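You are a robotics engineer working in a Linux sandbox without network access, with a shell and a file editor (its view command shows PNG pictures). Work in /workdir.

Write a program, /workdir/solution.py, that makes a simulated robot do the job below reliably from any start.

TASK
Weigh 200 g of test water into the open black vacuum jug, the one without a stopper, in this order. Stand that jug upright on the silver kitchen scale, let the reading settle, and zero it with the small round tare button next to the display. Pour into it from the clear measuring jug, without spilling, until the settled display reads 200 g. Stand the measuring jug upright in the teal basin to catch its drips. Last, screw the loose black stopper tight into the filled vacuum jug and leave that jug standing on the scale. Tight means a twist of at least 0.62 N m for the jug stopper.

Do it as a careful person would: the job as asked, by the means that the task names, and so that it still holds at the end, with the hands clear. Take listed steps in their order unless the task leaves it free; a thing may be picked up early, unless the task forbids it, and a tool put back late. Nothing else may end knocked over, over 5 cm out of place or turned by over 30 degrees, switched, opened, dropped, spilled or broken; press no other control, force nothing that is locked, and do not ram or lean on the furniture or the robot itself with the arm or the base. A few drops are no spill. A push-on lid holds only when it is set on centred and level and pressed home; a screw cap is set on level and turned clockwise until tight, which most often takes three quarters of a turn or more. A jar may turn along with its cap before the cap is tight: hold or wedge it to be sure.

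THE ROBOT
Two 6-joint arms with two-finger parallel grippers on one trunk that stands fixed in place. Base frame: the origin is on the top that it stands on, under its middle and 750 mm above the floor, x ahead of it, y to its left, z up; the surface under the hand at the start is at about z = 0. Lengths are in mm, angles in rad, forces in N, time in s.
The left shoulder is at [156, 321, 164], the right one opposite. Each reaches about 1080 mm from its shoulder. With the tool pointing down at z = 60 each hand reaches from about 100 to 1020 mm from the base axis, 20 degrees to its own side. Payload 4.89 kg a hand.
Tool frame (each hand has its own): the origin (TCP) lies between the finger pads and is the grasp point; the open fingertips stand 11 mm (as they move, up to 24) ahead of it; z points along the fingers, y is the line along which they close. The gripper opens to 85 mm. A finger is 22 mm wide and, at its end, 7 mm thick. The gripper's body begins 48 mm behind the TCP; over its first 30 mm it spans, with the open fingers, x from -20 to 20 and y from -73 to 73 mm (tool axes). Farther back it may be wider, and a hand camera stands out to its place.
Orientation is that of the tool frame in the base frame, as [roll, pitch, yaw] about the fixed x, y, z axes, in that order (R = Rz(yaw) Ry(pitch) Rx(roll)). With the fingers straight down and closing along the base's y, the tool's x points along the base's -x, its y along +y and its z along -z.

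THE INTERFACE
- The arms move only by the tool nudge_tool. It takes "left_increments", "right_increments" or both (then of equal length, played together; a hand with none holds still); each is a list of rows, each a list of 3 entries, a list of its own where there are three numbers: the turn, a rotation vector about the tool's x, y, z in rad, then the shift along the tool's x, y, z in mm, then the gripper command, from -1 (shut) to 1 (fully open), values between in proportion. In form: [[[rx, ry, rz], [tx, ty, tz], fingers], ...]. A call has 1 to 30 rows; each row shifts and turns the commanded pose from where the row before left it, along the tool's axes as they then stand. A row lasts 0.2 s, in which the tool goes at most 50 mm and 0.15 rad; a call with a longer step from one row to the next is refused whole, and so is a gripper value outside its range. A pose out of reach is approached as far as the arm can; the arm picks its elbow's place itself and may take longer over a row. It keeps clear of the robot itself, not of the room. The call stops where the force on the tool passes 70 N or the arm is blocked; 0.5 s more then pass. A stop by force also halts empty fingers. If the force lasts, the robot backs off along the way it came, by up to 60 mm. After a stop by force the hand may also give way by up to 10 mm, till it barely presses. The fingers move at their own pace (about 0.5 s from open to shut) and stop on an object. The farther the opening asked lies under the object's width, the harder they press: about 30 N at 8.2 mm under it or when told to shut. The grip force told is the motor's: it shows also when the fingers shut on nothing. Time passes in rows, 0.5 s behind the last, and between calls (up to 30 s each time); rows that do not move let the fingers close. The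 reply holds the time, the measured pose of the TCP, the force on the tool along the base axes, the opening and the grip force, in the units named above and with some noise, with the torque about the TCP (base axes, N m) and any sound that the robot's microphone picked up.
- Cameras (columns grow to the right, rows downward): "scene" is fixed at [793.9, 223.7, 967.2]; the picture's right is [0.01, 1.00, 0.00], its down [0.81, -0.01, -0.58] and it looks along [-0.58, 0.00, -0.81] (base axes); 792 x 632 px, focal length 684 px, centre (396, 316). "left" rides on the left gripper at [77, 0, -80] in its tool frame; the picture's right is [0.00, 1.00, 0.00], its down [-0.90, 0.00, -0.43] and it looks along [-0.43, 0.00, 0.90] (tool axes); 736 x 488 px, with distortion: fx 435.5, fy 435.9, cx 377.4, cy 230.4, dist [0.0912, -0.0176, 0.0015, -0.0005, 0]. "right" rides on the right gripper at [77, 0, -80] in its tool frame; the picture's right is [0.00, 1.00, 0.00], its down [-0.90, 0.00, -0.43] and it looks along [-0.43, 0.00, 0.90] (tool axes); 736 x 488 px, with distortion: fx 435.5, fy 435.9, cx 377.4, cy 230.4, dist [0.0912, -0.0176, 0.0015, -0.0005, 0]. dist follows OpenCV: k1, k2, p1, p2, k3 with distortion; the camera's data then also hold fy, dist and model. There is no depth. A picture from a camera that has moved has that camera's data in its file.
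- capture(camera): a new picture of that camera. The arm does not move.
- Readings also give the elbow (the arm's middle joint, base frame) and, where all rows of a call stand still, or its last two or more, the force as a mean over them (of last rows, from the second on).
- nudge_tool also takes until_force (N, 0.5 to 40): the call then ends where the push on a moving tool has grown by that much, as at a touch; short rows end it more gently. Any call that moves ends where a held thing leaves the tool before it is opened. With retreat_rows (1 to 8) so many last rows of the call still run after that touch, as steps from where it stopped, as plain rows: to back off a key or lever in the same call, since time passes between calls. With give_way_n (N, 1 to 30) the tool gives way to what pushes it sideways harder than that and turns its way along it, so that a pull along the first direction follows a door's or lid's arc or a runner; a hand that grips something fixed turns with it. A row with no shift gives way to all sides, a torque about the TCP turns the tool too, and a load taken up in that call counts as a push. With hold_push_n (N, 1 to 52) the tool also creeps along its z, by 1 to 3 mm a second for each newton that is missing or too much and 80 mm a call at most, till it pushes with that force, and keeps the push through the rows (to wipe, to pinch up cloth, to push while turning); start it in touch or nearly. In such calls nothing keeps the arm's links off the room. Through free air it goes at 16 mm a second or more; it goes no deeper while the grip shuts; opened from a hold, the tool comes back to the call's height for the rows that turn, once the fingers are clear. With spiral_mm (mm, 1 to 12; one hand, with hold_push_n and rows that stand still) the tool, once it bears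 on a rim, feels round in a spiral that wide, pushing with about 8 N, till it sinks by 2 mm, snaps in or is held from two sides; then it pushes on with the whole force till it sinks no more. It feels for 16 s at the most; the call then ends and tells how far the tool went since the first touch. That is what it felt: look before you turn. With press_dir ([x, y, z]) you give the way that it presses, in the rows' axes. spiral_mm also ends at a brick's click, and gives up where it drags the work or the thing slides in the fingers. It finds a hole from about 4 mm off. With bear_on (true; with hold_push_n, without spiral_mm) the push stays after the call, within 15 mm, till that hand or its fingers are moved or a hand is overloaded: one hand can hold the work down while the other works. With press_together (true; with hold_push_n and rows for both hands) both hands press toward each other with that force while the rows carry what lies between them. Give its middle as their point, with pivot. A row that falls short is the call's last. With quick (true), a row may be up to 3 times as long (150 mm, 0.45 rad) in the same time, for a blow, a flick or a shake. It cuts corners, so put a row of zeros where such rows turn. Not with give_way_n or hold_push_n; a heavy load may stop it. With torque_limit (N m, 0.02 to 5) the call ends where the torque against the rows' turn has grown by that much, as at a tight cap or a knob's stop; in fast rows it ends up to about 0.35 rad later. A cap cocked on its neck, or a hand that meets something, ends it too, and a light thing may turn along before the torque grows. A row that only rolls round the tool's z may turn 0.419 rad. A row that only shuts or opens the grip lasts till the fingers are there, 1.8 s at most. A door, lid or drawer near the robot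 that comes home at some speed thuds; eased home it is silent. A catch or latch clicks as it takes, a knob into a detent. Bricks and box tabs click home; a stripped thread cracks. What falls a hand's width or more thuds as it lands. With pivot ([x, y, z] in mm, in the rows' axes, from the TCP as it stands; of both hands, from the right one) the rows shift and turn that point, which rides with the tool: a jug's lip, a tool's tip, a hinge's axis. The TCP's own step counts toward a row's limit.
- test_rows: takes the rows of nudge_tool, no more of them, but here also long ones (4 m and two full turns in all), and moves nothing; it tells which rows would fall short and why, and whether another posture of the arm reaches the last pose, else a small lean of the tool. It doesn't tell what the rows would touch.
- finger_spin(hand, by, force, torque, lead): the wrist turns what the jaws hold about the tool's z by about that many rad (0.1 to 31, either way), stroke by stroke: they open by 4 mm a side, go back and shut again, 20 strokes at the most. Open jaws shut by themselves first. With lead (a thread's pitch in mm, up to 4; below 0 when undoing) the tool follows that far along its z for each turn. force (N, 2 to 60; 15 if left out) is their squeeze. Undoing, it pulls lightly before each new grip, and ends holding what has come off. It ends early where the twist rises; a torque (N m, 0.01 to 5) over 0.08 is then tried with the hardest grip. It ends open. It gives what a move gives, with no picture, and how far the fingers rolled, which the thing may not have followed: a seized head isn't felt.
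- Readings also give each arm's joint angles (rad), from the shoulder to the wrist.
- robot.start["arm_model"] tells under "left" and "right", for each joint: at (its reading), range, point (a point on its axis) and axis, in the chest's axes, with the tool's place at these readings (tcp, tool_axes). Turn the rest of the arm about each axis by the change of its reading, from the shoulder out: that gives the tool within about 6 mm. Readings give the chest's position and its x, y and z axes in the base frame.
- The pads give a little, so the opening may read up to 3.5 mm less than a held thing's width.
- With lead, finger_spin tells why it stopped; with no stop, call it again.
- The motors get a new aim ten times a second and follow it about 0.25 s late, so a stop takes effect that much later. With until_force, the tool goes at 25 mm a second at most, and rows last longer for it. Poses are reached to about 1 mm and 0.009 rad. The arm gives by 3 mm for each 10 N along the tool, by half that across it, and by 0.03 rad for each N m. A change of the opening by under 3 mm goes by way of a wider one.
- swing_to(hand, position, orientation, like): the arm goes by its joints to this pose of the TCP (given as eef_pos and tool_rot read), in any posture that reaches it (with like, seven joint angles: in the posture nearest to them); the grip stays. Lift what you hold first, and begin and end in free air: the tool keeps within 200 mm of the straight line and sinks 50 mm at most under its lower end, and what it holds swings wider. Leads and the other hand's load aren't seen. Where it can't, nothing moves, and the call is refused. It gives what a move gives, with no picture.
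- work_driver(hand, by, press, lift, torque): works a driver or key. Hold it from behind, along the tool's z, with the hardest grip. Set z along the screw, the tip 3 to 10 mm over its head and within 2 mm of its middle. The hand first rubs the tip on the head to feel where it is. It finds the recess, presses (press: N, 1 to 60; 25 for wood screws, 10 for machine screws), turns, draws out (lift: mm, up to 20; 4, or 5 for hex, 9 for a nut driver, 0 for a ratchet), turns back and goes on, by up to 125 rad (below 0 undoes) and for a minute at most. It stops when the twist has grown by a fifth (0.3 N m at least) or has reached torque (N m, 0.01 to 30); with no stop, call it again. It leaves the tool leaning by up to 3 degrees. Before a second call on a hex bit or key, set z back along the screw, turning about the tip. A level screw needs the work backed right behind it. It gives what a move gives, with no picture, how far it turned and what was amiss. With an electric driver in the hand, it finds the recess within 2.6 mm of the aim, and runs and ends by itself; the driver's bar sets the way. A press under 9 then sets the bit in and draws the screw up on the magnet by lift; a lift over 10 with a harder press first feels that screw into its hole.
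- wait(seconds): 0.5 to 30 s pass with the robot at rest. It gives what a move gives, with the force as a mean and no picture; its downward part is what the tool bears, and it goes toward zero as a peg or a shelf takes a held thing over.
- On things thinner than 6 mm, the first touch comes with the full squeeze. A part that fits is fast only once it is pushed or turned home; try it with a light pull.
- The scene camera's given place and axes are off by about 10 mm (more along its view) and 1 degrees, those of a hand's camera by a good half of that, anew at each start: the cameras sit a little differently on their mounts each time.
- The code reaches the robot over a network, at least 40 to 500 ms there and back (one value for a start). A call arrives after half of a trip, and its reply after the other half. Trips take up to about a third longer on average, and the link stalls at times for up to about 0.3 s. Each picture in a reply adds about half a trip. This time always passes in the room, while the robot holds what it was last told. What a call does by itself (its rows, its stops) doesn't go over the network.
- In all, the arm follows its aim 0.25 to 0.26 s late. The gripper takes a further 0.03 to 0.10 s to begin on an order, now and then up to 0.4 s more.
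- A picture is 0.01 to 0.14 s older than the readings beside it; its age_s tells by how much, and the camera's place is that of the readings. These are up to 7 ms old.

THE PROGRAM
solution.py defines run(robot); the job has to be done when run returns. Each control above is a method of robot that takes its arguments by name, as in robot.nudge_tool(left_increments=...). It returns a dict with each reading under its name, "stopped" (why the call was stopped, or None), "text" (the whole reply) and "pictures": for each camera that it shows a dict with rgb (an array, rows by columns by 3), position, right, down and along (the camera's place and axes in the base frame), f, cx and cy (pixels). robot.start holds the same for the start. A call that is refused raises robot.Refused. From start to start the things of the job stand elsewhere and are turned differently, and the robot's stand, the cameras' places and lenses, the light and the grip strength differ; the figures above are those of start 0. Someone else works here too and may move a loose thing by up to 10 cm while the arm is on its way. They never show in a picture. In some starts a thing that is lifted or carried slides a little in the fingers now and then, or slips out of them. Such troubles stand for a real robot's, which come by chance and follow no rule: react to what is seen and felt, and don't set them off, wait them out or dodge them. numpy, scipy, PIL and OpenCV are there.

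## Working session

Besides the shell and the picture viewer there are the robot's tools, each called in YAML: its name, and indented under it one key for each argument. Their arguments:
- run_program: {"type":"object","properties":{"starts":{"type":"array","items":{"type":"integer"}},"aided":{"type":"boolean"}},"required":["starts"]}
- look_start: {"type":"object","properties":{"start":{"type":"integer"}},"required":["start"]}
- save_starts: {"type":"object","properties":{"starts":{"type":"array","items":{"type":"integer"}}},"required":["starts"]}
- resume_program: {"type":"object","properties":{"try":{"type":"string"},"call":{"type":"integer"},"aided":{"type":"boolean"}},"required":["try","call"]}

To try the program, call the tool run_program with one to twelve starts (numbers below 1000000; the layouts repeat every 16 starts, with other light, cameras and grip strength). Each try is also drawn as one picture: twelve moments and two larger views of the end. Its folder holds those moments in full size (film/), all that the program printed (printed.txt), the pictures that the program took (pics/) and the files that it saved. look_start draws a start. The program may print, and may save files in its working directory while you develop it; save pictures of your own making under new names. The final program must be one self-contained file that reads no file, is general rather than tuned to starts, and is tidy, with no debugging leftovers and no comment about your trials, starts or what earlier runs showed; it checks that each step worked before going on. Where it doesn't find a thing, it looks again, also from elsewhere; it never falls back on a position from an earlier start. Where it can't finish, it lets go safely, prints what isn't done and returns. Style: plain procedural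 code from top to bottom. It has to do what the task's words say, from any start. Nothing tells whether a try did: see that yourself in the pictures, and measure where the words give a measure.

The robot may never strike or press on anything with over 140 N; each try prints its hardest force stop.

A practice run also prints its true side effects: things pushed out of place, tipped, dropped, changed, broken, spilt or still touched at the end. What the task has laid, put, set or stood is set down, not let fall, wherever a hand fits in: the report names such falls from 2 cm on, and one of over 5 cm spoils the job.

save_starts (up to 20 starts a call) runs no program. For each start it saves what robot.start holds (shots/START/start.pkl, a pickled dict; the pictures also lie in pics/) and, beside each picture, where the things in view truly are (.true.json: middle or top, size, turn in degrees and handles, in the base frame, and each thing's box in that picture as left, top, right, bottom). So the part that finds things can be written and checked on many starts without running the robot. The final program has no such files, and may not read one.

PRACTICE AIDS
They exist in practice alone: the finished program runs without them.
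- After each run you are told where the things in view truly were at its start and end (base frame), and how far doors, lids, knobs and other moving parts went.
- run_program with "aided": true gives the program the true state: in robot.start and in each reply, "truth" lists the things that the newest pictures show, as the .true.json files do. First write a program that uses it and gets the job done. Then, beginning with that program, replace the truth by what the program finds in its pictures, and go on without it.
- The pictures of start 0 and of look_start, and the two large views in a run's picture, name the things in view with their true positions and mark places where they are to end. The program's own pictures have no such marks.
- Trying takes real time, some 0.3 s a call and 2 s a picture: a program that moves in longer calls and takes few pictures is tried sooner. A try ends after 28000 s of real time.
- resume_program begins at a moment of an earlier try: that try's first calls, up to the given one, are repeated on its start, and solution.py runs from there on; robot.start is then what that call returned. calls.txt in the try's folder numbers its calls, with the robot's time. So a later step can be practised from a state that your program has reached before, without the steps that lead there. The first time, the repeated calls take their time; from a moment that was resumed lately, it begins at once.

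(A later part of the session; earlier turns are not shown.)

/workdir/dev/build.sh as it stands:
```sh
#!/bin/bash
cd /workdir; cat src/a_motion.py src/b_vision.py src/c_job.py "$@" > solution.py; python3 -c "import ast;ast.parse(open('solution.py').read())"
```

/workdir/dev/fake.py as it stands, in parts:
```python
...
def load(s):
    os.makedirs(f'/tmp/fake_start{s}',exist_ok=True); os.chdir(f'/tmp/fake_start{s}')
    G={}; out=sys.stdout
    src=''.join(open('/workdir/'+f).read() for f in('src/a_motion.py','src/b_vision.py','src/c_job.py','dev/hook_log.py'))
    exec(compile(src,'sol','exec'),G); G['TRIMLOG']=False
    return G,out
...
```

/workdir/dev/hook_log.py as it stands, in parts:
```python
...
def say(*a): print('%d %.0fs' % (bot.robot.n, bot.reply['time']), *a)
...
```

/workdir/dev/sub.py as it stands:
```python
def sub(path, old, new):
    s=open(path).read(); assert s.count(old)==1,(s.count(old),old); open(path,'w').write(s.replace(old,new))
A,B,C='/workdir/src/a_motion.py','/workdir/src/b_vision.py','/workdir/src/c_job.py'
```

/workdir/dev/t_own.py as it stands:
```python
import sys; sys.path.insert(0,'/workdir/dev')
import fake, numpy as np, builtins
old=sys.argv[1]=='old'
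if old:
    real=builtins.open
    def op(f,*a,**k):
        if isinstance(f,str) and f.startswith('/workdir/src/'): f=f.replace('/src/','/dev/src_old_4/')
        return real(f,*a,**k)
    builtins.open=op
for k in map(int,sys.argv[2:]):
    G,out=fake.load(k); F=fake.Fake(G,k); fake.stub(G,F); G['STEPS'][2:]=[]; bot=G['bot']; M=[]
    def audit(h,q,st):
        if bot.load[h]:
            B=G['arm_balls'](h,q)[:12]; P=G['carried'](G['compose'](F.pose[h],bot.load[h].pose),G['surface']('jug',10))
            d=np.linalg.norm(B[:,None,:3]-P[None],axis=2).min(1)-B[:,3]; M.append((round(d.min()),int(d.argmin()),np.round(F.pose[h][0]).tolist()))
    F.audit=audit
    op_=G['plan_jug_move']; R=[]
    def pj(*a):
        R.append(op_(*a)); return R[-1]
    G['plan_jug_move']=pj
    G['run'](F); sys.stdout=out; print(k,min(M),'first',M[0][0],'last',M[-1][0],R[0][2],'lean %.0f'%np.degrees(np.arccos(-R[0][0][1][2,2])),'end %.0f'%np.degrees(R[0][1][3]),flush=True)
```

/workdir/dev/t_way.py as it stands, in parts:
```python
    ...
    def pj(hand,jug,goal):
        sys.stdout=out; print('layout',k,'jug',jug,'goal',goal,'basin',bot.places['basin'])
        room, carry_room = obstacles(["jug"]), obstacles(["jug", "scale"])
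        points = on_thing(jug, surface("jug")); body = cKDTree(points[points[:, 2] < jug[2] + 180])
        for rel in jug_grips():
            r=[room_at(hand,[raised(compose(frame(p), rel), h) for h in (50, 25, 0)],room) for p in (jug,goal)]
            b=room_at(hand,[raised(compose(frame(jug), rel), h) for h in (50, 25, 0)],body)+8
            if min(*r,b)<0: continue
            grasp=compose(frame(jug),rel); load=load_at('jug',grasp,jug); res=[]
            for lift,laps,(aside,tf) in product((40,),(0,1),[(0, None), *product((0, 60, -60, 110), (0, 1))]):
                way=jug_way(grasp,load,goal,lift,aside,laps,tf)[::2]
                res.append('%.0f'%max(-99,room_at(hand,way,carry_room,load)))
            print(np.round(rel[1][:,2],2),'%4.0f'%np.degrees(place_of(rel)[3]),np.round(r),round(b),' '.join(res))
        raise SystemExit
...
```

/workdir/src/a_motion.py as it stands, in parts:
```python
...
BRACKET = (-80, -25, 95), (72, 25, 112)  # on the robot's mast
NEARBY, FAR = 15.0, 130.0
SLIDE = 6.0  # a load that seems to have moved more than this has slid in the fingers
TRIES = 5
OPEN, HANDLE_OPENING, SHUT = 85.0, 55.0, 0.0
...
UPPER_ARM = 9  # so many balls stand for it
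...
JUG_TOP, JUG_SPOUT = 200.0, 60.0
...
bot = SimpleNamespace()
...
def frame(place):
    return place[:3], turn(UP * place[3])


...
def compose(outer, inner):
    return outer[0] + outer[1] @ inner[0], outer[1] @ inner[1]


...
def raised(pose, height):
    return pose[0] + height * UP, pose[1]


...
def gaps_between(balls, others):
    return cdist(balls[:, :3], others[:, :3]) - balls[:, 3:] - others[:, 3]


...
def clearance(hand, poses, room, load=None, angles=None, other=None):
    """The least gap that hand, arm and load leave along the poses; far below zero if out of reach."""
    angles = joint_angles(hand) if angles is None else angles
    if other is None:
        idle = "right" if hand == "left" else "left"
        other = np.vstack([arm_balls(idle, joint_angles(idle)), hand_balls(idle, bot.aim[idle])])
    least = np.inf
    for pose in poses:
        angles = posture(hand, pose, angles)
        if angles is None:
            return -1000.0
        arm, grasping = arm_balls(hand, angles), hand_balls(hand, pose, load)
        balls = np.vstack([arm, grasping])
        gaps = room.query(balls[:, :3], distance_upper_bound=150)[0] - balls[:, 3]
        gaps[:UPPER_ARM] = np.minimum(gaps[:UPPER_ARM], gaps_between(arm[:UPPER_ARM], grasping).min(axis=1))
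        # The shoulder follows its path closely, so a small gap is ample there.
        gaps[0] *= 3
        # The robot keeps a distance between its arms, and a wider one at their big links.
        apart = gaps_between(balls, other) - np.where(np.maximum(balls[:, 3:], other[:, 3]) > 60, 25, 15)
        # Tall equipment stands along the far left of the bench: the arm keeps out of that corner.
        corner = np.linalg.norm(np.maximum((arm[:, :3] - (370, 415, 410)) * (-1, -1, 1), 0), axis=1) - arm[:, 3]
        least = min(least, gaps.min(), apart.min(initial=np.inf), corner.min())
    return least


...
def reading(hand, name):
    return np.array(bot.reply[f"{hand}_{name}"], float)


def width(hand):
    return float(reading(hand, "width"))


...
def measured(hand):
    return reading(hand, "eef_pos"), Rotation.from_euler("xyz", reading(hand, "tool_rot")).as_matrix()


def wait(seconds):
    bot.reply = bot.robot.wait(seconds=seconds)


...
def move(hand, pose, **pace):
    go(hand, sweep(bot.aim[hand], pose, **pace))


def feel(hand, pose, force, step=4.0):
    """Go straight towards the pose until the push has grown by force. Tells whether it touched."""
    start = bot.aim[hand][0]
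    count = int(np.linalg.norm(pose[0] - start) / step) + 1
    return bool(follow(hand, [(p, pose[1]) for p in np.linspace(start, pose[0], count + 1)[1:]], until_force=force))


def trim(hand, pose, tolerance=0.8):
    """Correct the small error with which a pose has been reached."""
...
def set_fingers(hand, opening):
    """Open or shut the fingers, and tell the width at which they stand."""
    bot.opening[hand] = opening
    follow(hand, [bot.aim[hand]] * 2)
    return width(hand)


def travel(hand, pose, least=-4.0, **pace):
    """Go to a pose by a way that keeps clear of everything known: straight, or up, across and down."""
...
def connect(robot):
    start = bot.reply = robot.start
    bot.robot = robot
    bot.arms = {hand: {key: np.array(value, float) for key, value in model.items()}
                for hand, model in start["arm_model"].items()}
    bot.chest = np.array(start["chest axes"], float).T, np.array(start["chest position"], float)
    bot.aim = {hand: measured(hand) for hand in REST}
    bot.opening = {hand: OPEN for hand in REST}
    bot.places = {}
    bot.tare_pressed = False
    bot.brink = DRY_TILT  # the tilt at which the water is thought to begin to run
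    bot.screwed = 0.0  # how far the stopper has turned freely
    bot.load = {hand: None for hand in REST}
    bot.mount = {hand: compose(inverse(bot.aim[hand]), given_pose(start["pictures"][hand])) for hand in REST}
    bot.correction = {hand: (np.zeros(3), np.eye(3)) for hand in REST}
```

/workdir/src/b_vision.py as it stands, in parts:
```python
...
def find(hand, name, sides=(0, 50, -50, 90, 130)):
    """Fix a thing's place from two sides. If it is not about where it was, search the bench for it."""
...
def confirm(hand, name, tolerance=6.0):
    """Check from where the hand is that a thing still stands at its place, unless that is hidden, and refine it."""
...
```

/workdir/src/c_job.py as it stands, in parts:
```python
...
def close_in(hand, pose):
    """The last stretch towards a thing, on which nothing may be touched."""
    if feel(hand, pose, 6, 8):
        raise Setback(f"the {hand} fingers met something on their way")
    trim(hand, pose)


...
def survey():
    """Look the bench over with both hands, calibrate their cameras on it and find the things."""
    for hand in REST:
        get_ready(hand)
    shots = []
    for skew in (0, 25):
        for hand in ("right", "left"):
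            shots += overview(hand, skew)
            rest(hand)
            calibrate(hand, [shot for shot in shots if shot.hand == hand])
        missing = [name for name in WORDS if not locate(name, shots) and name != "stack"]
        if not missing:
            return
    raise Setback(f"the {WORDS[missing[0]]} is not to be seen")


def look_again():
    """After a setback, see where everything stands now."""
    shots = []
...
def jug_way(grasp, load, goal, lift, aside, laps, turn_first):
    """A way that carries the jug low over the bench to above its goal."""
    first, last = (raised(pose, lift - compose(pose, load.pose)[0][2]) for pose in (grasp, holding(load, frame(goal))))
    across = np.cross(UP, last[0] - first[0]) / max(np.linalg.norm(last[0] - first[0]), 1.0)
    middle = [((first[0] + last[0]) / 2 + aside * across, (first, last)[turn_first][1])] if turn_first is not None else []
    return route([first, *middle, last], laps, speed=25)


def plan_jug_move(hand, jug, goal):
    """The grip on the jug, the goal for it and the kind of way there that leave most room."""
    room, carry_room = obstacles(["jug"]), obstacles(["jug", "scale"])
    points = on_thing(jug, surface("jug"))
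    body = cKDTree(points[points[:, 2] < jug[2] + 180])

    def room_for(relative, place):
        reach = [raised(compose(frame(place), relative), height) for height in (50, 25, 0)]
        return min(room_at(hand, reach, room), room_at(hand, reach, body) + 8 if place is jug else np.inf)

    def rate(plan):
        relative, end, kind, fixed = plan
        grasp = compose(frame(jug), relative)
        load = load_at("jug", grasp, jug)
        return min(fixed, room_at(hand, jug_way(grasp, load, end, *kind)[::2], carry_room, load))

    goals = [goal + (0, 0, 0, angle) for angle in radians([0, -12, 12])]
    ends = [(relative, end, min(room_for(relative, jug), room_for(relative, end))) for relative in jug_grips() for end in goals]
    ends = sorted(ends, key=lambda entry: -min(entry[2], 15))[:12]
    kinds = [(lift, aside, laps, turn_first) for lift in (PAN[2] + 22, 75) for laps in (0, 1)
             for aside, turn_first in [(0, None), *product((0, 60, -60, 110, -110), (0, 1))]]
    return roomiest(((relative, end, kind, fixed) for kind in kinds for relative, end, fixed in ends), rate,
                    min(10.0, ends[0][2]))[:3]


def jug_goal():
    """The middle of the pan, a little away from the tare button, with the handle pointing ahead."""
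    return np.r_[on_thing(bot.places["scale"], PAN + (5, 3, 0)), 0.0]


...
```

```bash
cd /workdir; for r in 017_start16 017_start21 014_start16 014_start21; do echo == $r; grep -E "STOP|OFF|shut left grip<stand|weight left|place jug.*stand_jug" runs/$r/log.txt | head -20 | cut -c1-200; done
```

```text
== 017_start16
43 100s place jug locate<find<stand_jug_on_scale 2 130.0 [326.8 395.9   0.    2.5] q 0.45 err [-0.2  0.2  0.   1.5] 
47 114s place jug locate<confirm<stand_jug_on_scale 1 15.0 [328.  396.1   0.    1. ] q 0.39 err [1.  0.4 0.  0. ] 
53 123s shut left grip<stand_jug_on_scale 78.1 [-1.6 -1.6  2.9]
54 123s    STOP follow<go<move stopped in row 5 (left hand): the held thing left the tool; the commanded pose is now the measured one
54 125s    OFF go<move<stand_jug_on_scale 5 [328.3 394.2 230.8] [328.3 394.2 230.8] [-0.53 -0.84  0.    2.41  1.75  1.47 -0.5 ] ["left joints allow a turn about the tool's z of: [2.443, -3.491]", 'sto
75 162s place jug locate<find<stand_jug_on_scale 2 130.0 [327.6 391.1   0.    2.4] q 0.45 err [0.6 0.4 0.  1.4] 
79 176s place jug locate<confirm<stand_jug_on_scale 1 15.0 [328.4 390.7   0.    0.9] q 0.39 err [ 1.4  0.1  0.  -0.1] 
90 189s shut left grip<stand_jug_on_scale 77.9 [-3.   0.8  2.5]
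92 193s weight left 4.52
104 208s place jug locate<confirm<stand_jug_on_scale 1 15.0 [261.1 179.   18.    1.8] q 0.41 err [ 1.1 -0.6  0.   0.8] 
== 017_start21
43 124s place jug locate<find<stand_jug_on_scale 2 130.0 [ 261.9  339.4    0.  -142.5] q 0.44 err [ 0.1  1.4  0.  -1.5] 
48 149s place jug locate<confirm<stand_jug_on_scale 1 15.0 [ 262.   338.5    0.  -142. ] q 0.41 err [ 0.2  0.6  0.  -1. ] 
54 161s shut left grip<stand_jug_on_scale 78.0 [-0.9  1.8  5. ]
56 166s weight left 4.4
57 166s    STOP follow<go<stand_jug_on_scale stopped in row 14 (left hand): the held thing left the tool; the commanded pose is now the measured one
57 170s    OFF go<stand_jug_on_scale 31 [263.  244.9 230.2] [263.  244.9 230.2] [ 0.39 -0.54  0.    2.25  1.64  1.77 -1.21] ["left joints allow a turn about the tool's z of: [1.745, -4.189]", 'stopped
78 220s place jug locate<find<stand_jug_on_scale 2 130.0 [ 263.7  298.3    0.  -116.5] q 0.42 err [-0.2  0.5  0.   1.5] 
83 245s place jug locate<confirm<stand_jug_on_scale 1 15.0 [ 264.4  297.6    0.  -117.7] q 0.41 err [ 0.5 -0.2  0.   0.3] 
91 259s shut left grip<stand_jug_on_scale 78.1 [ 0.  -2.1  2.5]
93 264s weight left 4.42
94 264s    STOP follow<go<stand_jug_on_scale stopped in row 15 (left hand): the held thing left the tool; the commanded pose is now the measured one
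94 268s    OFF go<stand_jug_on_scale 26 [263.2 181.8 230.2] [263.2 181.8 230.2] [ 0.42 -0.5   0.    2.23  1.73  1.57 -0.57] ["left joints allow a turn about the tool's z of: [2.443, -3.491]", 'stopped
115 316s place jug locate<find<stand_jug_on_scale 2 130.0 [269.9 237.6   0.  -84.2] q 0.41 err [0.2 0.7 0.  1.8] 
119 336s place jug locate<confirm<stand_jug_on_scale 1 15.0 [270.4 237.    0.  -86.3] q 0.39 err [ 0.7  0.   0.  -0.3] 
125 348s shut left grip<stand_jug_on_scale 78.2 [-2.1 -1.8  3.5]
127 353s weight left 4.69
139 374s place jug locate<confirm<stand_jug_on_scale 1 15.0 [262.5  72.4  18.    0.4] q 0.43 err [-0.5  1.8  0.  -0.6] 
450 992s    STOP follow<screw_stroke<screw_stopper_tight stopped in row 7 (left hand): the torque grew by the amount asked; the commanded pose is now the measured one
450 995s    OFF screw_stroke<screw_stopper_tight 10 [264.   73.6 235.8] [264.   73.6 235.8] [ 0.7  -0.24  0.    2.06  1.82  1.57  0.38] ["left joints allow a turn about the tool's z of: [3.316, -2.618
== 014_start16
43 106s place jug locate<find<stand_jug_on_scale 2 130.0 [327.1 395.5   0.    2.8] q 0.45 err [ 0.1 -0.2  0.   1.8] 
46 113s place jug locate<confirm<stand_jug_on_scale 1 15.0 [328.3 395.9   0.    0.9] q 0.38 err [ 1.3  0.2  0.  -0.1] 
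56 126s shut left grip<stand_jug_on_scale 77.8 [-0.5 -2.7  2.8]
58 129s weight left 4.52
88 178s place jug locate<find<stand_jug_on_scale 2 130.0 [327.5 395.2   0.    3. ] q 0.45 err [ 0.5 -0.2  0.   1. ] 
91 185s place jug locate<confirm<stand_jug_on_scale 1 15.0 [328.6 395.4   0.    1.5] q 0.39 err [ 1.6  0.   0.  -0.5] 
99 196s shut left grip<stand_jug_on_scale 78.2 [-1.1 -2.   2.8]
101 200s weight left 4.56
131 248s place jug locate<find<stand_jug_on_scale 2 130.0 [328.4 395.8   0.    3.2] q 0.45 err [ 0.3 -0.5  0.   1.2] 
134 255s place jug locate<confirm<stand_jug_on_scale 1 15.0 [329.6 395.9   0.    1.7] q 0.37 err [ 1.6 -0.4  0.  -0.3] 
147 270s shut left grip<stand_jug_on_scale 77.9 [-0.7 -2.5  3.6]
149 274s weight left 4.31
182 324s place jug locate<find<stand_jug_on_scale 2 130.0 [327.1 395.7   0.    3.3] q 0.45 err [ 0.  -0.6  0.   1.3] 
185 331s place jug locate<confirm<stand_jug_on_scale 1 15.0 [328.5 395.9   0.    1.9] q 0.37 err [ 1.5 -0.4  0.  -0.1] 
195 343s shut left grip<stand_jug_on_scale 78.0 [ 0.4 -1.6  2. ]
197 347s weight left 4.65
== 014_start21
43 125s place jug locate<find<stand_jug_on_scale 2 130.0 [ 262.1  339.2    0.  -142.6] q 0.42 err [ 0.3  1.3  0.  -1.6] 
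47 142s place jug locate<confirm<stand_jug_on_scale 1 15.0 [ 261.6  338.1    0.  -142. ] q 0.39 err [-0.2  0.2  0.  -1. ] 
53 155s shut left grip<stand_jug_on_scale 78.0 [-2.   1.5  2.4]
55 160s weight left 4.56
66 182s place jug locate<confirm<stand_jug_on_scale 1 15.0 [260.8  75.2  18.    0.5] q 0.41 err [-0.2  1.5  0.  -0.5] 
```

```bash
cd /workdir; python3 -c "
import json
for k in range(16):
    T={}
    for c in ('scene','left','right'):
        for t in json.load(open(f'/workdir/shots/{k}/pics/000_{c}.true.json'))['things']: T[t['name']]=t
    print(k, T['vacuum jug']['centre'],T['vacuum jug']['yaw'], [(n,t['centre'],t.get('size')) for n,t in T.items() if 'centre' in t and t['centre'][1]>330 and n!='vacuum jug'])
"; python3 - <<'EOF'
import cv2,numpy as np
ims=[cv2.imread(f'/workdir/shots/{k}/pics/000_scene.png') for k in (12,15,7,10)]
cv2.imwrite('/workdir/dev/a.png',np.vstack([np.hstack(ims[:2]),np.hstack(ims[2:])]))
EOF
```

```text
0 [346.0, 396.0, 100.0] -179.0 [('tester head', [537.0, 580.0, 394.0], None), ('limit switch plunger', [600.0, 526.0, 265.0], None), ('yellow test button', [414.0, 770.0, 95.0], None)]
1 [245.0, 401.0, 100.0] -83.0 []
2 [262.0, 274.0, 100.0] 105.0 [('tester head', [537.0, 480.0, 394.0], None), ('limit switch plunger', [600.0, 425.0, 265.0], None), ('yellow test button', [414.0, 670.0, 95.0], None)]
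3 [235.0, 332.0, 100.0] -75.0 [('tester head', [537.0, 580.0, 394.0], None)]
4 [308.0, 449.0, 100.0] -20.0 [('tester head', [537.0, 730.0, 394.0], None), ('limit switch plunger', [600.0, 675.0, 265.0], None), ('yellow test button', [414.0, 920.0, 95.0], None)]
5 [247.0, 326.0, 100.0] 39.0 [('tester head', [537.0, 530.0, 394.0], None), ('limit switch plunger', [600.0, 475.0, 265.0], None)]
6 [373.0, 314.0, 100.0] 32.0 [('tester head', [537.0, 580.0, 394.0], None)]
7 [481.0, 290.0, 100.0] -174.0 [('tester head', [537.0, 480.0, 394.0], None), ('limit switch plunger', [600.0, 425.0, 265.0], None)]
8 [283.0, 340.0, 100.0] 107.0 [('yellow test button', [414.0, 770.0, 95.0], None), ('tester head', [537.0, 580.0, 394.0], None), ('leak tester plug', [623.0, 780.0, 100.0], [36.0, 40.0, 43.0])]
9 [373.0, 372.0, 100.0] 161.0 [('tester head', [537.0, 580.0, 394.0], None), ('limit switch plunger', [600.0, 526.0, 265.0], None)]
10 [288.0, 434.0, 100.0] -90.0 [('tester head', [537.0, 580.0, 394.0], None), ('limit switch plunger', [600.0, 525.0, 265.0], None)]
11 [235.0, 305.0, 100.0] 111.0 []
12 [324.0, 527.0, 100.0] -28.0 [('tester head', [537.0, 730.0, 394.0], None)]
13 [233.0, 218.0, 100.0] 6.0 [('tester head', [537.0, 530.0, 394.0], None)]
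14 [375.0, 176.0, 100.0] 152.0 []
15 [329.0, 533.0, 100.0] -74.0 [('tester head', [537.0, 730.0, 394.0], None)]
```

View /workdir/dev/a.png

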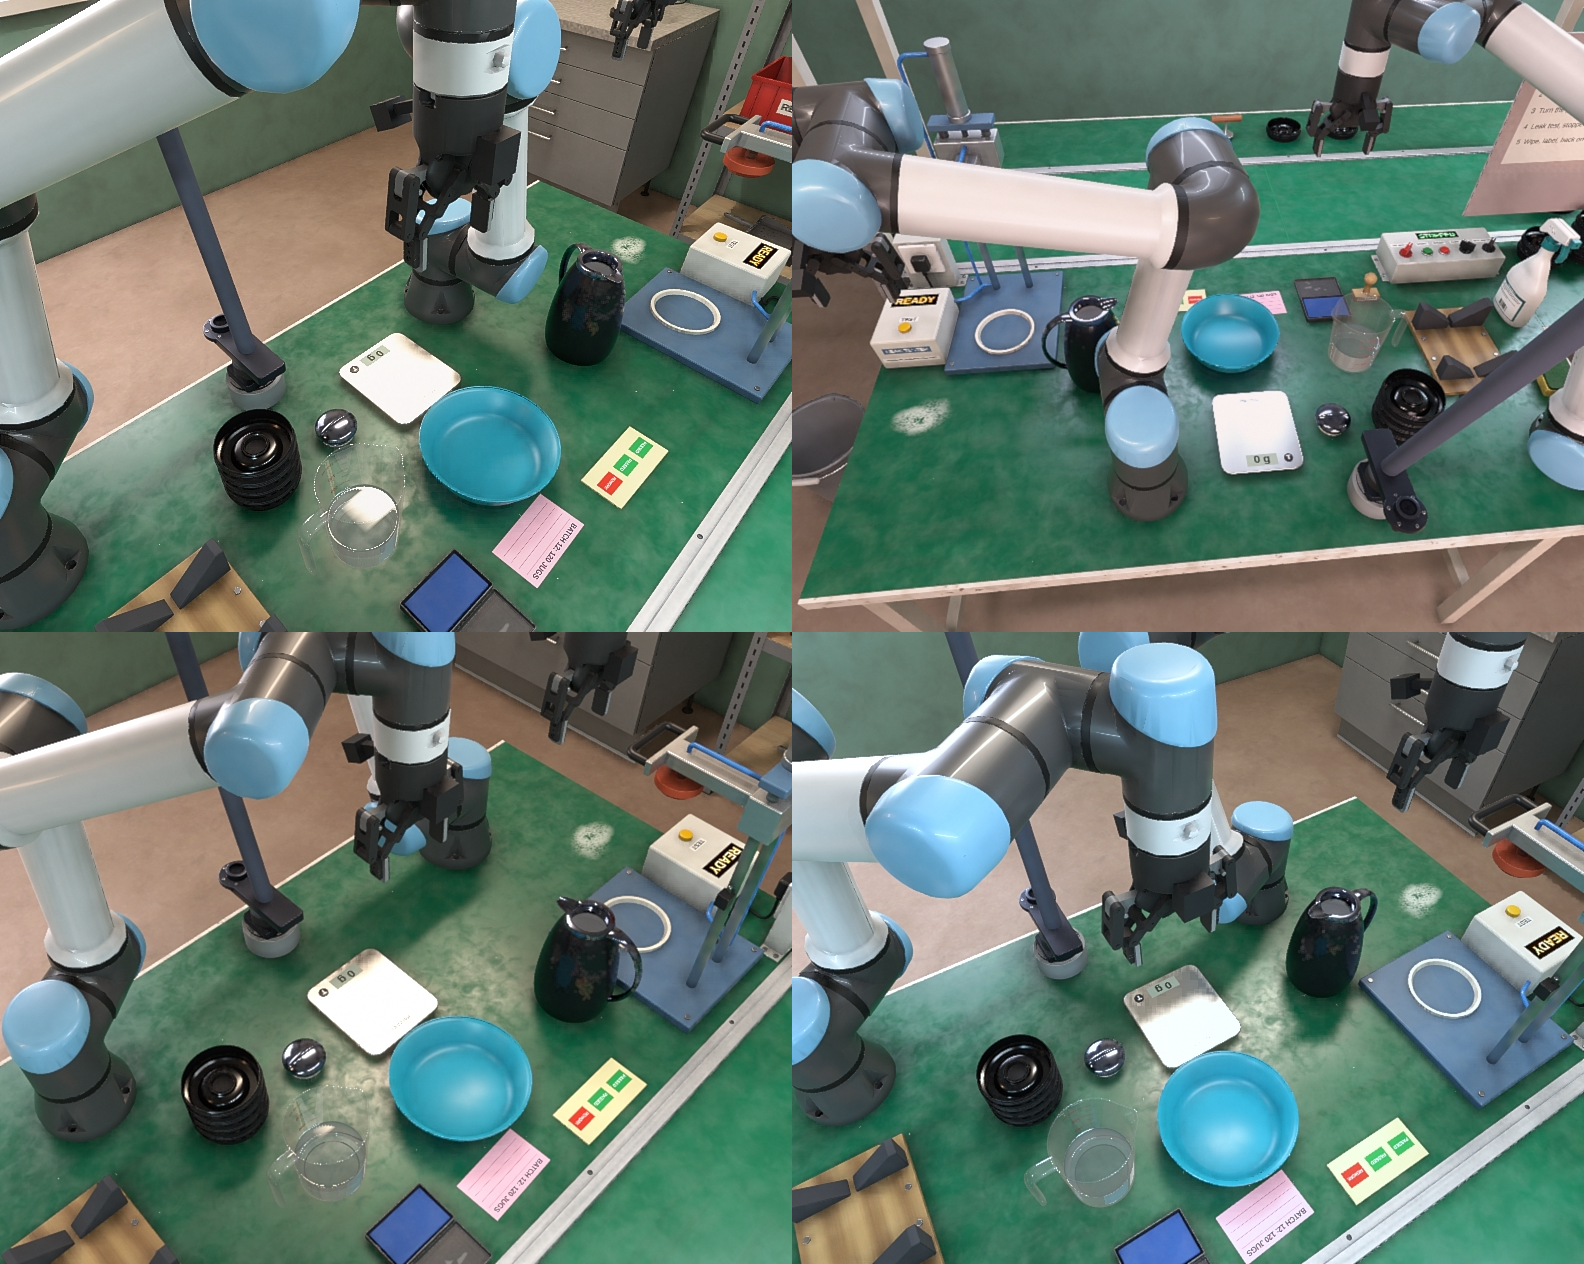

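```bash
cd /workdir; cat > /tmp/e4.py <<'EOF'
exec(open('/workdir/dev/sub.py').read())
sub(A,'''        # Tall equipment stands along the far left of the bench: the arm keeps out of that corner.
        corner = np.linalg.norm(np.maximum((arm[:, :3] - (370, 415, 410)) * (-1, -1, 1), 0), axis=1) - arm[:, 3]
''','''        corner = np.linalg.norm(np.maximum((arm[:, :3] - bot.corner) * (-1, -1, 1), 0), axis=1) - arm[:, 3]
''')
sub(A,'''    bot.places = {}
''','''    bot.places = {}
    bot.corner = np.array(EQUIPMENT)
''')
sub(A,'''NEARBY, FAR''','''EQUIPMENT = 370.0, 415.0, 410.0  # tall equipment may stand ahead of this point, to its left and below it
NEARBY, FAR''')
sub(C,'''        if not missing:
            return
''','''        if not missing:
            x, y = bot.places["jug"][:2]
            if x > EQUIPMENT[0] - JUG_SPOUT:
                # The equipment can only begin beyond a jug that stands in line with it.
                bot.corner[1] = max(EQUIPMENT[1], y + 70)
            return
''')
EOF
python3 /tmp/e4.py; python3 dev/t_way.py 12 15; sed -i 's/product((40,)/product((75,)/' dev/t_way.py; python3 dev/t_way.py 12 15
```

```text
layout 12 jug [340.78 518.08   0.     2.65] goal [189. 203.  18.   0.] basin [386. 180.   0.   0.]
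[ 0.  0. -1.]  180 [ 26. 105.] 24 13 12 14 3 3 -99 -99 3 3 -99 -99 -99 -99 -99 -99 -99 -99 -99
[ 0.  0. -1.]    0 [ 26. 136.] 24 13 12 -99 3 -99 -99 -99 3 -99 -99 -99 -99 -99 -99 -99 -99 -99 -99
[ 0.21 -0.   -0.98]  180 [ 34. 103.] 24 13 12 -7 3 3 -39 -99 3 3 -99 -99 -99 -99 -99 -99 -99 -99 -99
[ 0.21 -0.   -0.98]    0 [ 34. 139.] 24 13 12 -99 3 -99 -39 -99 3 -99 -99 -99 -99 -99 -99 -99 -99 -99 -99
[-0.21  0.   -0.98]  180 [ 29. 112.] 24 -26 -96 14 3 3 -99 -86 3 3 -99 -99 -99 -99 -99 -99 -99 -99 -99
[-0.21  0.   -0.98]    0 [ 29. 119.] 24 -26 -96 -99 3 -99 -99 -99 3 -99 -99 -99 -99 -99 -99 -99 -99 -99 -99
[ 0.17 -0.12 -0.98]  145 [48. 75.] 23 13 12 -84 3 3 -9 -99 3 3 -99 -99 -99 -99 -99 -99 -99 -99 -99
[-0.17  0.12 -0.98]  145 [ 11. 116.] 19 12 -75 12 3 3 -99 -31 3 3 -99 -99 -99 -99 -99 -99 -99 -99 -99
[ 0.17  0.12 -0.98] -145 [ 16. 129.] 23 13 12 14 -99 3 -99 -99 -99 3 -99 -99 -99 -99 -99 -99 -99 -99 -99
[ 0.17  0.12 -0.98]   35 [ 16. 129.] 23 13 12 14 3 3 -99 -99 3 3 -99 -99 -99 -99 -99 -99 -99 -99 -99
[-0.17 -0.12 -0.98] -145 [11. 87.] 23 -74 -82 -5 -99 3 -99 -99 -99 3 -99 -99 -99 -99 -99 -99 -99 -99 -99
[-0.17 -0.12 -0.98]   35 [11. 87.] 23 -74 -81 -99 3 3 -99 -99 3 3 -99 -99 -99 -99 -99 -99 -99 -99 -99
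[ 0.34 -0.   -0.94]  180 [ 43. 106.] 24 13 12 -99 3 3 16 -99 3 3 -99 -99 -99 -99 -99 -99 -99 -99 -99
[ 0.34 -0.   -0.94]    0 [ 43. 143.] 24 13 12 -99 3 -99 16 -99 3 -99 -99 -99 -99 -99 -99 -99 -99 -99 -99
[-0.34  0.   -0.94]  180 [ 28. 109.] 24 -69 -99 14 -31 3 -99 -58 -11 3 -99 -99 -99 -99 -99 -99 -99 -99 -99
[-0.34  0.   -0.94]    0 [ 28. 109.] 24 -69 -99 -99 -31 -99 -99 -99 -11 -99 -99 -99 -99 -99 -99 -99 -99 -99 -99
[ 0.28 -0.2  -0.94]  145 [64. 61.] 23 13 12 -99 3 3 20 -99 3 3 -99 -99 -99 -99 -99 -99 -99 -99 -99
[ 0.28 -0.2  -0.94]  -35 [ 64. 105.] 23 -99 -99 -99 -99 -99 -99 -99 -99 -99 -99 -85 -99 -11 3 -99 -99 3 3
[-0.28  0.2  -0.94]  145 [  8. 128.] 16 8 -99 8 3 3 -99 8 3 3 -99 -99 -99 -99 -99 -99 -99 -99 -99
[ 0.28  0.2  -0.94] -145 [ 14. 139.] 22 13 -99 14 -99 3 -68 -99 -99 3 -99 -99 -99 -99 -99 -99 -99 -99 -99
[ 0.28  0.2  -0.94]   35 [ 14. 139.] 22 13 12 14 3 3 -68 -99 3 3 -99 -99 -99 -99 -99 -99 -99 -99 -99
layout 15 jug [334.24 514.74   0.     1.85] goal [168. 203.  18.   0.] basin [383. 220.   0.   0.]
[ 0.  0. -1.]  180 [ 29. 100.] 24 7 2 5 3 3 -99 -99 3 3 -99 -99 -99 -99 -99 -99 -99 -99 -99
[ 0.  0. -1.]    0 [ 29. 124.] 24 7 2 -99 3 -99 -99 -99 3 -99 -99 -99 -99 -99 -99 -99 -99 -99 -99
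[ 0.21 -0.   -0.98]  180 [ 52. 100.] 24 8 8 -77 3 3 -49 -99 3 3 -99 -99 -99 -99 -99 -99 -99 -99 -99
[ 0.21 -0.   -0.98]    0 [ 52. 134.] 24 8 8 -99 3 -99 -49 -99 3 -99 -99 -99 -99 -99 -99 -99 -99 -99 -99
[-0.21  0.   -0.98]  180 [ 11. 105.] 19 -45 -99 8 3 3 -99 -99 3 3 -99 -99 -99 -99 -99 -99 -99 -99 -99
[-0.21  0.   -0.98]    0 [ 10. 105.] 18 -45 -99 -99 3 -99 -99 -99 3 -99 -99 -99 -99 -99 -99 -99 -99 -99 -99
[ 0.17 -0.12 -0.98]  145 [50. 68.] 23 -22 8 -99 3 3 -99 -99 3 3 -99 -99 -99 -99 -99 -99 -99 -99 -99
[ 0.17  0.12 -0.98] -145 [ 40. 120.] 23 8 8 8 3 3 -65 -99 3 3 -99 -99 -99 -99 -99 -99 -99 -99 -99
[ 0.17  0.12 -0.98]   35 [ 40. 120.] 23 8 8 8 3 3 -65 -99 3 3 -99 -99 -99 -99 -99 -99 -99 -99 -99
[-0.17 -0.12 -0.98] -145 [28. 74.] 23 -99 -99 -38 3 3 -99 -99 3 3 -99 -99 -99 -99 -99 -99 -99 -99 -99
[-0.17 -0.12 -0.98]   35 [28. 74.] 23 -99 -99 -99 3 3 -99 -99 3 3 -99 -99 -99 -99 -99 -99 -99 -99 -99
[ 0.34 -0.   -0.94]  180 [ 69. 104.] 24 8 8 -99 3 3 9 -99 3 3 -99 -99 -99 -99 -99 -99 -99 -99 -99
[ 0.34 -0.   -0.94]    0 [ 69. 139.] 24 8 8 -99 3 -99 9 -99 3 -99 -99 -99 -99 -99 -99 -99 -99 -99 -99
[-0.34  0.   -0.94]  180 [ 4. 95.] 12 -68 -99 5 3 3 -99 -99 3 3 -99 -99 -99 -99 -99 -99 -99 -99 -99
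[-0.34  0.   -0.94]    0 [ 4. 95.] 12 -68 -99 -99 3 -99 -99 -99 3 -99 -99 -99 -99 -99 -99 -99 -99 -99 -99
[ 0.28 -0.2  -0.94]  145 [77. 54.] 23 -77 8 -99 3 -21 8 -99 3 3 -99 -99 -99 -99 -99 -99 -99 -99 -99
[ 0.28  0.2  -0.94] -145 [ 51. 124.] 23 8 8 8 3 3 2 -99 3 3 -99 -99 -99 -99 -99 -99 -99 -99 -99
[ 0.28  0.2  -0.94]   35 [ 51. 131.] 23 8 8 8 3 3 2 -99 3 3 -99 -99 -99 -99 -99 -99 -99 -99 -99
[-0.28 -0.2  -0.94] -145 [34. 56.] 23 -99 -99 -66 -54 3 -99 -99 -9 3 -99 -99 -99 -99 -99 -99 -99 -99 -99
[-0.28 -0.2  -0.94]   35 [33. 56.] 23 -99 -99 -99 -54 3 -99 -99 -9 3 -99 -99 -99 -99 -99 -99 -99 -99 -99
layout 12 jug [340.78 518.08   0.     2.65] goal [189. 203.  18.   0.] basin [386. 180.   0.   0.]
[ 0.  0. -1.]  180 [ 26. 105.] 24 26 26 27 19 19 -99 -99 19 19 -99 -99 -99 -99 -99 -99 -99 -99 -99
[ 0.  0. -1.]    0 [ 26. 136.] 24 26 26 -99 19 -99 -99 -99 19 -99 -99 -99 -99 -99 -99 -99 -99 -99 -99
[ 0.21 -0.   -0.98]  180 [ 34. 103.] 24 26 26 -20 19 19 -54 -99 19 19 -99 -99 -99 -99 -99 -99 -99 -99 -99
[ 0.21 -0.   -0.98]    0 [ 34. 139.] 24 26 26 -99 19 -99 -53 -99 19 -99 -99 -99 -99 -99 -99 -99 -99 -99 -99
[-0.21  0.   -0.98]  180 [ 29. 112.] 24 -39 -99 26 12 19 -99 -99 19 19 -99 -99 -99 -99 -99 -99 -99 -99 -99
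[-0.21  0.   -0.98]    0 [ 29. 119.] 24 -39 -99 -99 12 -99 -99 -99 19 -99 -99 -99 -99 -99 -99 -99 -99 -99 -99
[ 0.17 -0.12 -0.98]  145 [48. 75.] 23 26 26 -97 19 19 -24 -99 19 19 -99 -99 -99 -99 -99 -99 -99 -99 -99
[-0.17  0.12 -0.98]  145 [ 11. 116.] 19 12 -89 12 14 12 -99 -45 13 12 -99 -99 -99 -99 -99 -99 -99 -99 -99
[ 0.17  0.12 -0.98] -145 [ 16. 129.] 23 17 19 17 -99 17 -99 -99 -99 17 -99 -99 -99 -99 -99 -99 -99 -99 -99
[ 0.17  0.12 -0.98]   35 [ 16. 129.] 23 18 19 17 19 17 -99 -99 19 17 -99 -99 -99 -99 -99 -99 -99 -99 -99
[-0.17 -0.12 -0.98] -145 [11. 87.] 23 -88 -97 -3 -99 8 -99 -99 -99 11 -99 -99 -99 -99 -99 -99 -99 -99 -99
[-0.17 -0.12 -0.98]   35 [11. 87.] 23 -89 -97 -99 6 8 -99 -99 11 11 -99 -99 -99 -99 -99 -99 -99 -99 -99
[ 0.34 -0.   -0.94]  180 [ 43. 106.] 24 26 26 -99 19 19 -0 -99 19 19 -99 -99 -99 -99 -99 -99 -99 -99 -99
[ 0.34 -0.   -0.94]    0 [ 43. 143.] 24 26 26 -99 19 -99 -0 -99 19 -99 -99 -99 -99 -99 -99 -99 -99 -99 -99
[-0.34  0.   -0.94]  180 [ 28. 109.] 24 -80 -99 27 -27 19 -99 -73 -9 19 -99 -99 -99 -99 -99 -99 -99 -99 -99
[-0.34  0.   -0.94]    0 [ 28. 109.] 24 -80 -99 -99 -27 -99 -99 -99 -9 -99 -99 -99 -99 -99 -99 -99 -99 -99 -99
[ 0.28 -0.2  -0.94]  145 [64. 61.] 23 26 26 -99 19 19 34 -99 19 19 -99 -99 -99 -99 -99 -99 -99 -99 -99
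[ 0.28 -0.2  -0.94]  -35 [ 64. 105.] 23 -99 -99 -99 -99 -99 -99 -99 -99 -99 -99 -96 -99 -24 19 -99 -99 19 19
[-0.28  0.2  -0.94]  145 [  8. 128.] 16 7 -99 8 10 7 -99 8 9 6 -99 -99 -99 -99 -99 -99 -99 -99 -99
[ 0.28  0.2  -0.94] -145 [ 14. 139.] 22 15 -99 15 -99 15 -81 -99 -99 15 -99 -99 -99 -99 -99 -99 -99 -99 -99
[ 0.28  0.2  -0.94]   35 [ 14. 139.] 22 15 17 15 17 15 -81 -99 17 15 -99 -99 -99 -99 -99 -99 -99 -99 -99
layout 15 jug [334.24 514.74   0.     1.85] goal [168. 203.  18.   0.] basin [383. 220.   0.   0.]
[ 0.  0. -1.]  180 [ 29. 100.] 24 -9 -11 -10 19 19 -99 -99 19 19 -99 -99 -99 -99 -99 -99 -99 -99 -99
[ 0.  0. -1.]    0 [ 29. 124.] 24 -9 -11 -99 19 -99 -99 -99 19 -99 -99 -99 -99 -99 -99 -99 -99 -99 -99
[ 0.21 -0.   -0.98]  180 [ 52. 100.] 24 23 22 -89 19 19 -64 -99 19 19 -99 -99 -99 -99 -99 -99 -99 -99 -99
[ 0.21 -0.   -0.98]    0 [ 52. 134.] 24 23 22 -99 19 -99 -64 -99 19 -99 -99 -99 -99 -99 -99 -99 -99 -99 -99
[-0.21  0.   -0.98]  180 [ 11. 105.] 19 -61 -99 12 14 11 -99 -99 13 11 -99 -99 -99 -99 -99 -99 -99 -99 -99
[-0.21  0.   -0.98]    0 [ 10. 105.] 18 -61 -99 -99 13 -99 -99 -99 12 -99 -99 -99 -99 -99 -99 -99 -99 -99 -99
[ 0.17 -0.12 -0.98]  145 [50. 68.] 23 -37 22 -99 19 19 -99 -99 19 19 -99 -99 -99 -99 -99 -99 -99 -99 -99
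[ 0.17  0.12 -0.98] -145 [ 40. 120.] 23 23 22 23 19 19 -78 -99 19 19 -99 -99 -99 -99 -99 -99 -99 -99 -99
[ 0.17  0.12 -0.98]   35 [ 40. 120.] 23 23 22 23 19 19 -78 -99 19 19 -99 -99 -99 -99 -99 -99 -99 -99 -99
[-0.17 -0.12 -0.98] -145 [28. 74.] 23 -99 -99 -52 5 19 -99 -99 19 19 -99 -99 -99 -99 -99 -99 -99 -99 -99
[-0.17 -0.12 -0.98]   35 [28. 74.] 23 -99 -99 -99 5 19 -99 -99 19 19 -99 -99 -99 -99 -99 -99 -99 -99 -99
[ 0.34 -0.   -0.94]  180 [ 69. 104.] 24 23 22 -99 19 19 27 -99 19 19 -99 -99 -99 -99 -99 -99 -99 -99 -99
[ 0.34 -0.   -0.94]    0 [ 69. 139.] 24 23 22 -99 19 -99 27 -99 19 -99 -99 -99 -99 -99 -99 -99 -99 -99 -99
[-0.34  0.   -0.94]  180 [ 4. 95.] 12 -83 -99 5 -5 5 -99 -99 5 4 -99 -99 -99 -99 -99 -99 -99 -99 -99
[-0.34  0.   -0.94]    0 [ 4. 95.] 12 -83 -99 -99 -5 -99 -99 -99 5 -99 -99 -99 -99 -99 -99 -99 -99 -99 -99
[ 0.28 -0.2  -0.94]  145 [77. 54.] 23 -91 22 -99 19 -35 -8 -99 19 19 -99 -99 -99 -99 -99 -99 -99 -99 -99
[ 0.28  0.2  -0.94] -145 [ 51. 124.] 23 23 22 23 19 19 -14 -99 19 19 -99 -99 -99 -99 -99 -99 -99 -99 -99
[ 0.28  0.2  -0.94]   35 [ 51. 131.] 23 23 22 23 19 19 -14 -99 19 19 -99 -99 -99 -99 -99 -99 -99 -99 -99
[-0.28 -0.2  -0.94] -145 [34. 56.] 23 -99 -99 -79 -67 10 -99 -99 -7 19 -99 -99 -99 -99 -99 -99 -99 -99 -99
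[-0.28 -0.2  -0.94]   35 [33. 56.] 23 -99 -99 -99 -67 10 -99 -99 -7 19 -99 -99 -99 -99 -99 -99 -99 -99 -99
```

```bash
cd /workdir; cat > /tmp/e5.py <<'EOF'
exec(open('/workdir/dev/sub.py').read())
sub(A,'''        gaps[:UPPER_ARM] = np.minimum(gaps[:UPPER_ARM], gaps_between(arm[:UPPER_ARM], grasping).min(axis=1))
''','')
sub(A,'least = min(least, gaps.min(), apart.min(initial=np.inf), corner.min())','own = gaps_between(arm[:UPPER_ARM], grasping)\n        least = min(least, gaps.min(), apart.min(initial=np.inf), corner.min(), own.min())')
sub(C,'jug_way(grasp, load, end, *kind)[::2]','jug_way(grasp, load, end, *kind)')
sub(C,'min(10.0, ends[0][2]))[:3]','min(7.0, ends[0][2]))[:3]')
EOF
python3 /tmp/e5.py; python3 dev/t_own.py new $(seq 0 15) &
cat > dev/exp11.py <<'EOF'

# experiment: collar width against grip depth
def probe():
    hand = 'left'; find(hand, 'scale'); jug = find(hand, 'jug')
    relative, goal, kind = plan_jug_move(hand, jug, jug_goal())
    travel(hand, raised(compose(frame(jug), relative), 50)); jug = confirm(hand, 'jug')
    grasp = compose(frame(jug), relative); trim(hand, raised(grasp, 50)); close_in(hand, grasp)
    for d in (0, -1.5, -3, -4.5, -6, -8, -10):
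        t = feel(hand, raised(grasp, d), 5, 1); wait(.5); p = measured(hand)[0]
        w = set_fingers(hand, SHUT); wait(1); say('DEPTH', d, t, 'z %.1f -> %.1f' % (p[2], measured(hand)[0][2]), 'w', w, width(hand), reading(hand, 'mean force'), grasp[1][:, 2])
        set_fingers(hand, OPEN)
        if t: break
    move(hand, raised(grasp, 80))
STEPS = [STEPS[0], ('probe', probe)]; TRIES = 1
EOF
dev/build.sh dev/hook_log.py dev/exp11.py; wait
```

```text
0 (81, 0, [311.0, 342.0, 240.0]) first 93 last 142 (np.float64(40.0), 0, 0, None) lean 0 end 0
1 (34, 0, [243.0, 367.0, 241.0]) first 42 last 95 (np.float64(40.0), 0, 0, None) lean 12 end 0
2 (50, 0, [257.0, 290.0, 238.0]) first 55 last 281 (np.float64(40.0), 0, 0, None) lean 0 end 0
3 (17, 0, [240.0, 312.0, 240.0]) first 23 last 225 (np.float64(40.0), 0, 0, None) lean 0 end 0
4 (39, 0, [263.0, 317.0, 240.0]) first 92 last 83 (np.float64(40.0), 0, 0, None) lean 0 end 0
5 (12, 0, [262.0, 337.0, 230.0]) first 14 last 226 (np.float64(40.0), 0, 0, None) lean 12 end 0
6 (133, 0, [389.0, 324.0, 230.0]) first 136 last 215 (np.float64(40.0), 0, 0, None) lean 0 end 0
7 (157, 0, [315.0, 196.0, 240.0]) first 241 last 280 (np.float64(40.0), -60, 0, 0) lean 20 end 0
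8 (38, 0, [277.0, 356.0, 238.0]) first 44 last 235 (np.float64(40.0), 0, 0, None) lean 0 end 0
9 (109, 0, [323.0, 305.0, 240.0]) first 127 last 154 (np.float64(40.0), 0, 0, None) lean 0 end 0
10 (39, 0, [286.0, 388.0, 240.0]) first 47 last 180 (np.float64(40.0), 0, 0, None) lean 0 end 0
11 (36, 0, [228.0, 321.0, 238.0]) first 42 last 212 (np.float64(40.0), 0, 0, None) lean 12 end 0
12 (18, 0, [247.0, 323.0, 240.0]) first 126 last 73 (np.float64(40.0), 0, 0, None) lean 0 end 0
13 (60, 0, [252.0, 220.0, 230.0]) first 62 last 280 (np.float64(40.0), 0, 0, None) lean 0 end 0
14 (210, 0, [357.0, 183.0, 238.0]) first 214 last 336 (np.float64(40.0), 0, 0, None) lean 0 end 0
15 (28, 0, [234.0, 327.0, 241.0]) first 142 last 81 (np.float64(40.0), 0, 0, None) lean 12 end 0
```

run_program:
  starts: [38,32]
  aided: true

```text
start 38: the program ran to its end; ended at 203 s after 106 calls; force stops 0; side effects: none; picture: runs/021_start38/film.png
truly, at the start (base frame, mm): vacuum jug middle [372.0, 323.0, 100.0], turned 24.0 degrees; kitchen scale pan top [258.0, 93.0, 18.0], turned -90.0 degrees; kitchen scale tare button middle [173.0, 41.0, 19.0], slid to -0.0 (shut 0.0, open 2.0); measuring jug middle [412.0, -194.0, 73.0], turned -97.0 degrees; basin top [460.0, 73.0, 4.0], turned -90.0 degrees; tester head middle [537.0, 580.0, 394.0], slid to 0.0 (shut 0.0, open 107.0); limit switch plunger middle [600.0, 525.0, 265.0], slid to -0.0 (shut 0.0, open 8.0); red main switch middle [579.0, -402.0, 81.0], turned to 90.0 degrees (shut 0.0, open 90.0); green start button middle [579.0, -458.0, 75.0], slid to -0.0 (shut 0.0, open 4.0); rubber stamp middle [600.0, -247.0, 39.0], turned -90.0 degrees; red stop button middle [579.0, -502.0, 75.0], slid to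 -0.0 (shut 0.0, open 4.0); jug base middle [240.0, -207.0, 90.0], turned 78.0 degrees
truly, at the end (base frame, mm): vacuum jug middle [373.0, 322.0, 100.0], turned 24.0 degrees; kitchen scale pan top [258.0, 93.0, 18.0], turned -90.0 degrees; kitchen scale tare button middle [173.0, 41.0, 19.0], slid to -0.0 (shut 0.0, open 2.0); measuring jug middle [412.0, -194.0, 73.0], turned -97.0 degrees; basin top [460.0, 73.0, 4.0], turned -90.0 degrees; tester head middle [537.0, 580.0, 394.0], slid to 0.0 (shut 0.0, open 107.0); sticker middle [625.0, 271.0, 4.0], turned -90.0 degrees; plastic basin middle [460.0, 73.0, 28.0], turned -90.0 degrees; sticker middle [625.0, 223.0, 4.0], turned -90.0 degrees; label board middle [625.0, 223.0, 2.0], turned -90.0 degrees; kitchen scale middle [240.0, 93.0, 9.0], turned -90.0 degrees; sticker middle [625.0, 175.0, 4.0], turned -90.0 degrees; red main switch middle [579.0, -402.0, 81.0], turned to 90.0 degrees (shut 0.0, open 90.0); rubber stamp middle [600.0, -247.0, 39.0], turned -90.0 degrees
truly, parts that move: kitchen scale tare button slides from 0 (shut) to 2 (open) mm: -0 at the start, -0 to -0 on the way, -0 at the end; tester head slides from 0 (shut) to 107 (open) mm: 0 at the start, 0 to 0 on the way, 0 at the end; limit switch plunger slides from 0 (shut) to 8 (open) mm: -0 at the start, -0 to -0 on the way, -0 at the end; red main switch turns from 0 (shut) to 90 (open) degrees: 90 at the start, 90 to 90 on the way, 90 at the end; green start button slides from 0 (shut) to 4 (open) mm: -0 at the start, -0 to -0 on the way, -0 at the end; red stop button slides from 0 (shut) to 4 (open) mm: -0 at the start, -0 to -0 on the way, -0 at the end; pressure screw turns from 0 (shut) to 180 (open) degrees: -0 at the start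, -0 to -0 on the way, -0 at the end

start 32: the program ran to its end; ended at 203 s after 105 calls; force stops 0; side effects: none; picture: runs/021_start32/film.png
truly, at the start (base frame, mm): vacuum jug middle [346.0, 396.0, 100.0], turned -179.0 degrees; kitchen scale pan top [258.0, 177.0, 18.0], turned -90.0 degrees; kitchen scale tare button middle [173.0, 125.0, 19.0], slid to -0.0 (shut 0.0, open 2.0); measuring jug middle [420.0, -88.0, 73.0], turned -90.0 degrees; basin top [460.0, 157.0, 4.0], turned -90.0 degrees; tester head middle [537.0, 580.0, 394.0], slid to 0.0 (shut 0.0, open 107.0); limit switch plunger middle [600.0, 525.0, 265.0], slid to -0.0 (shut 0.0, open 8.0)
truly, at the end (base frame, mm): vacuum jug middle [347.0, 397.0, 100.0], turned -178.0 degrees; kitchen scale pan top [258.0, 177.0, 18.0], turned -90.0 degrees; kitchen scale tare button middle [173.0, 125.0, 19.0], slid to -0.0 (shut 0.0, open 2.0); measuring jug middle [420.0, -88.0, 73.0], turned -90.0 degrees; basin top [460.0, 157.0, 4.0], turned -90.0 degrees; limit switch plunger middle [600.0, 525.0, 265.0], slid to -0.0 (shut 0.0, open 8.0); tester head middle [537.0, 580.0, 394.0], slid to 0.0 (shut 0.0, open 107.0); kitchen scale middle [240.0, 177.0, 9.0], turned -90.0 degrees; plastic basin middle [460.0, 157.0, 28.0], turned -90.0 degrees; sticker middle [625.0, 355.0, 4.0], turned -90.0 degrees; sticker middle [625.0, 307.0, 4.0], turned -90.0 degrees; label board middle [625.0, 307.0, 2.0], turned -90.0 degrees; yellow test button middle [414.0, 770.0, 95.0], slid to -0.0 (shut 0.0, open 4.0); sticker middle [625.0, 259.0, 4.0], turned -90.0 degrees; red main switch middle [579.0, -402.0, 81.0], turned to 90.0 degrees (shut 0.0, open 90.0)
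truly, parts that move: kitchen scale tare button slides from 0 (shut) to 2 (open) mm: -0 at the start, -0 to -0 on the way, -0 at the end; tester head slides from 0 (shut) to 107 (open) mm: 0 at the start, 0 to 0 on the way, 0 at the end; limit switch plunger slides from 0 (shut) to 8 (open) mm: -0 at the start, -0 to -0 on the way, -0 at the end; red main switch turns from 0 (shut) to 90 (open) degrees: 90 at the start, 90 to 90 on the way, 90 at the end; pressure screw turns from 0 (shut) to 180 (open) degrees: -0 at the start, -0 to -0 on the way, -0 at the end; yellow test button slides from 0 (shut) to 4 (open) mm: -0 at the start, -0 to -0 on the way, -0 at the end
```

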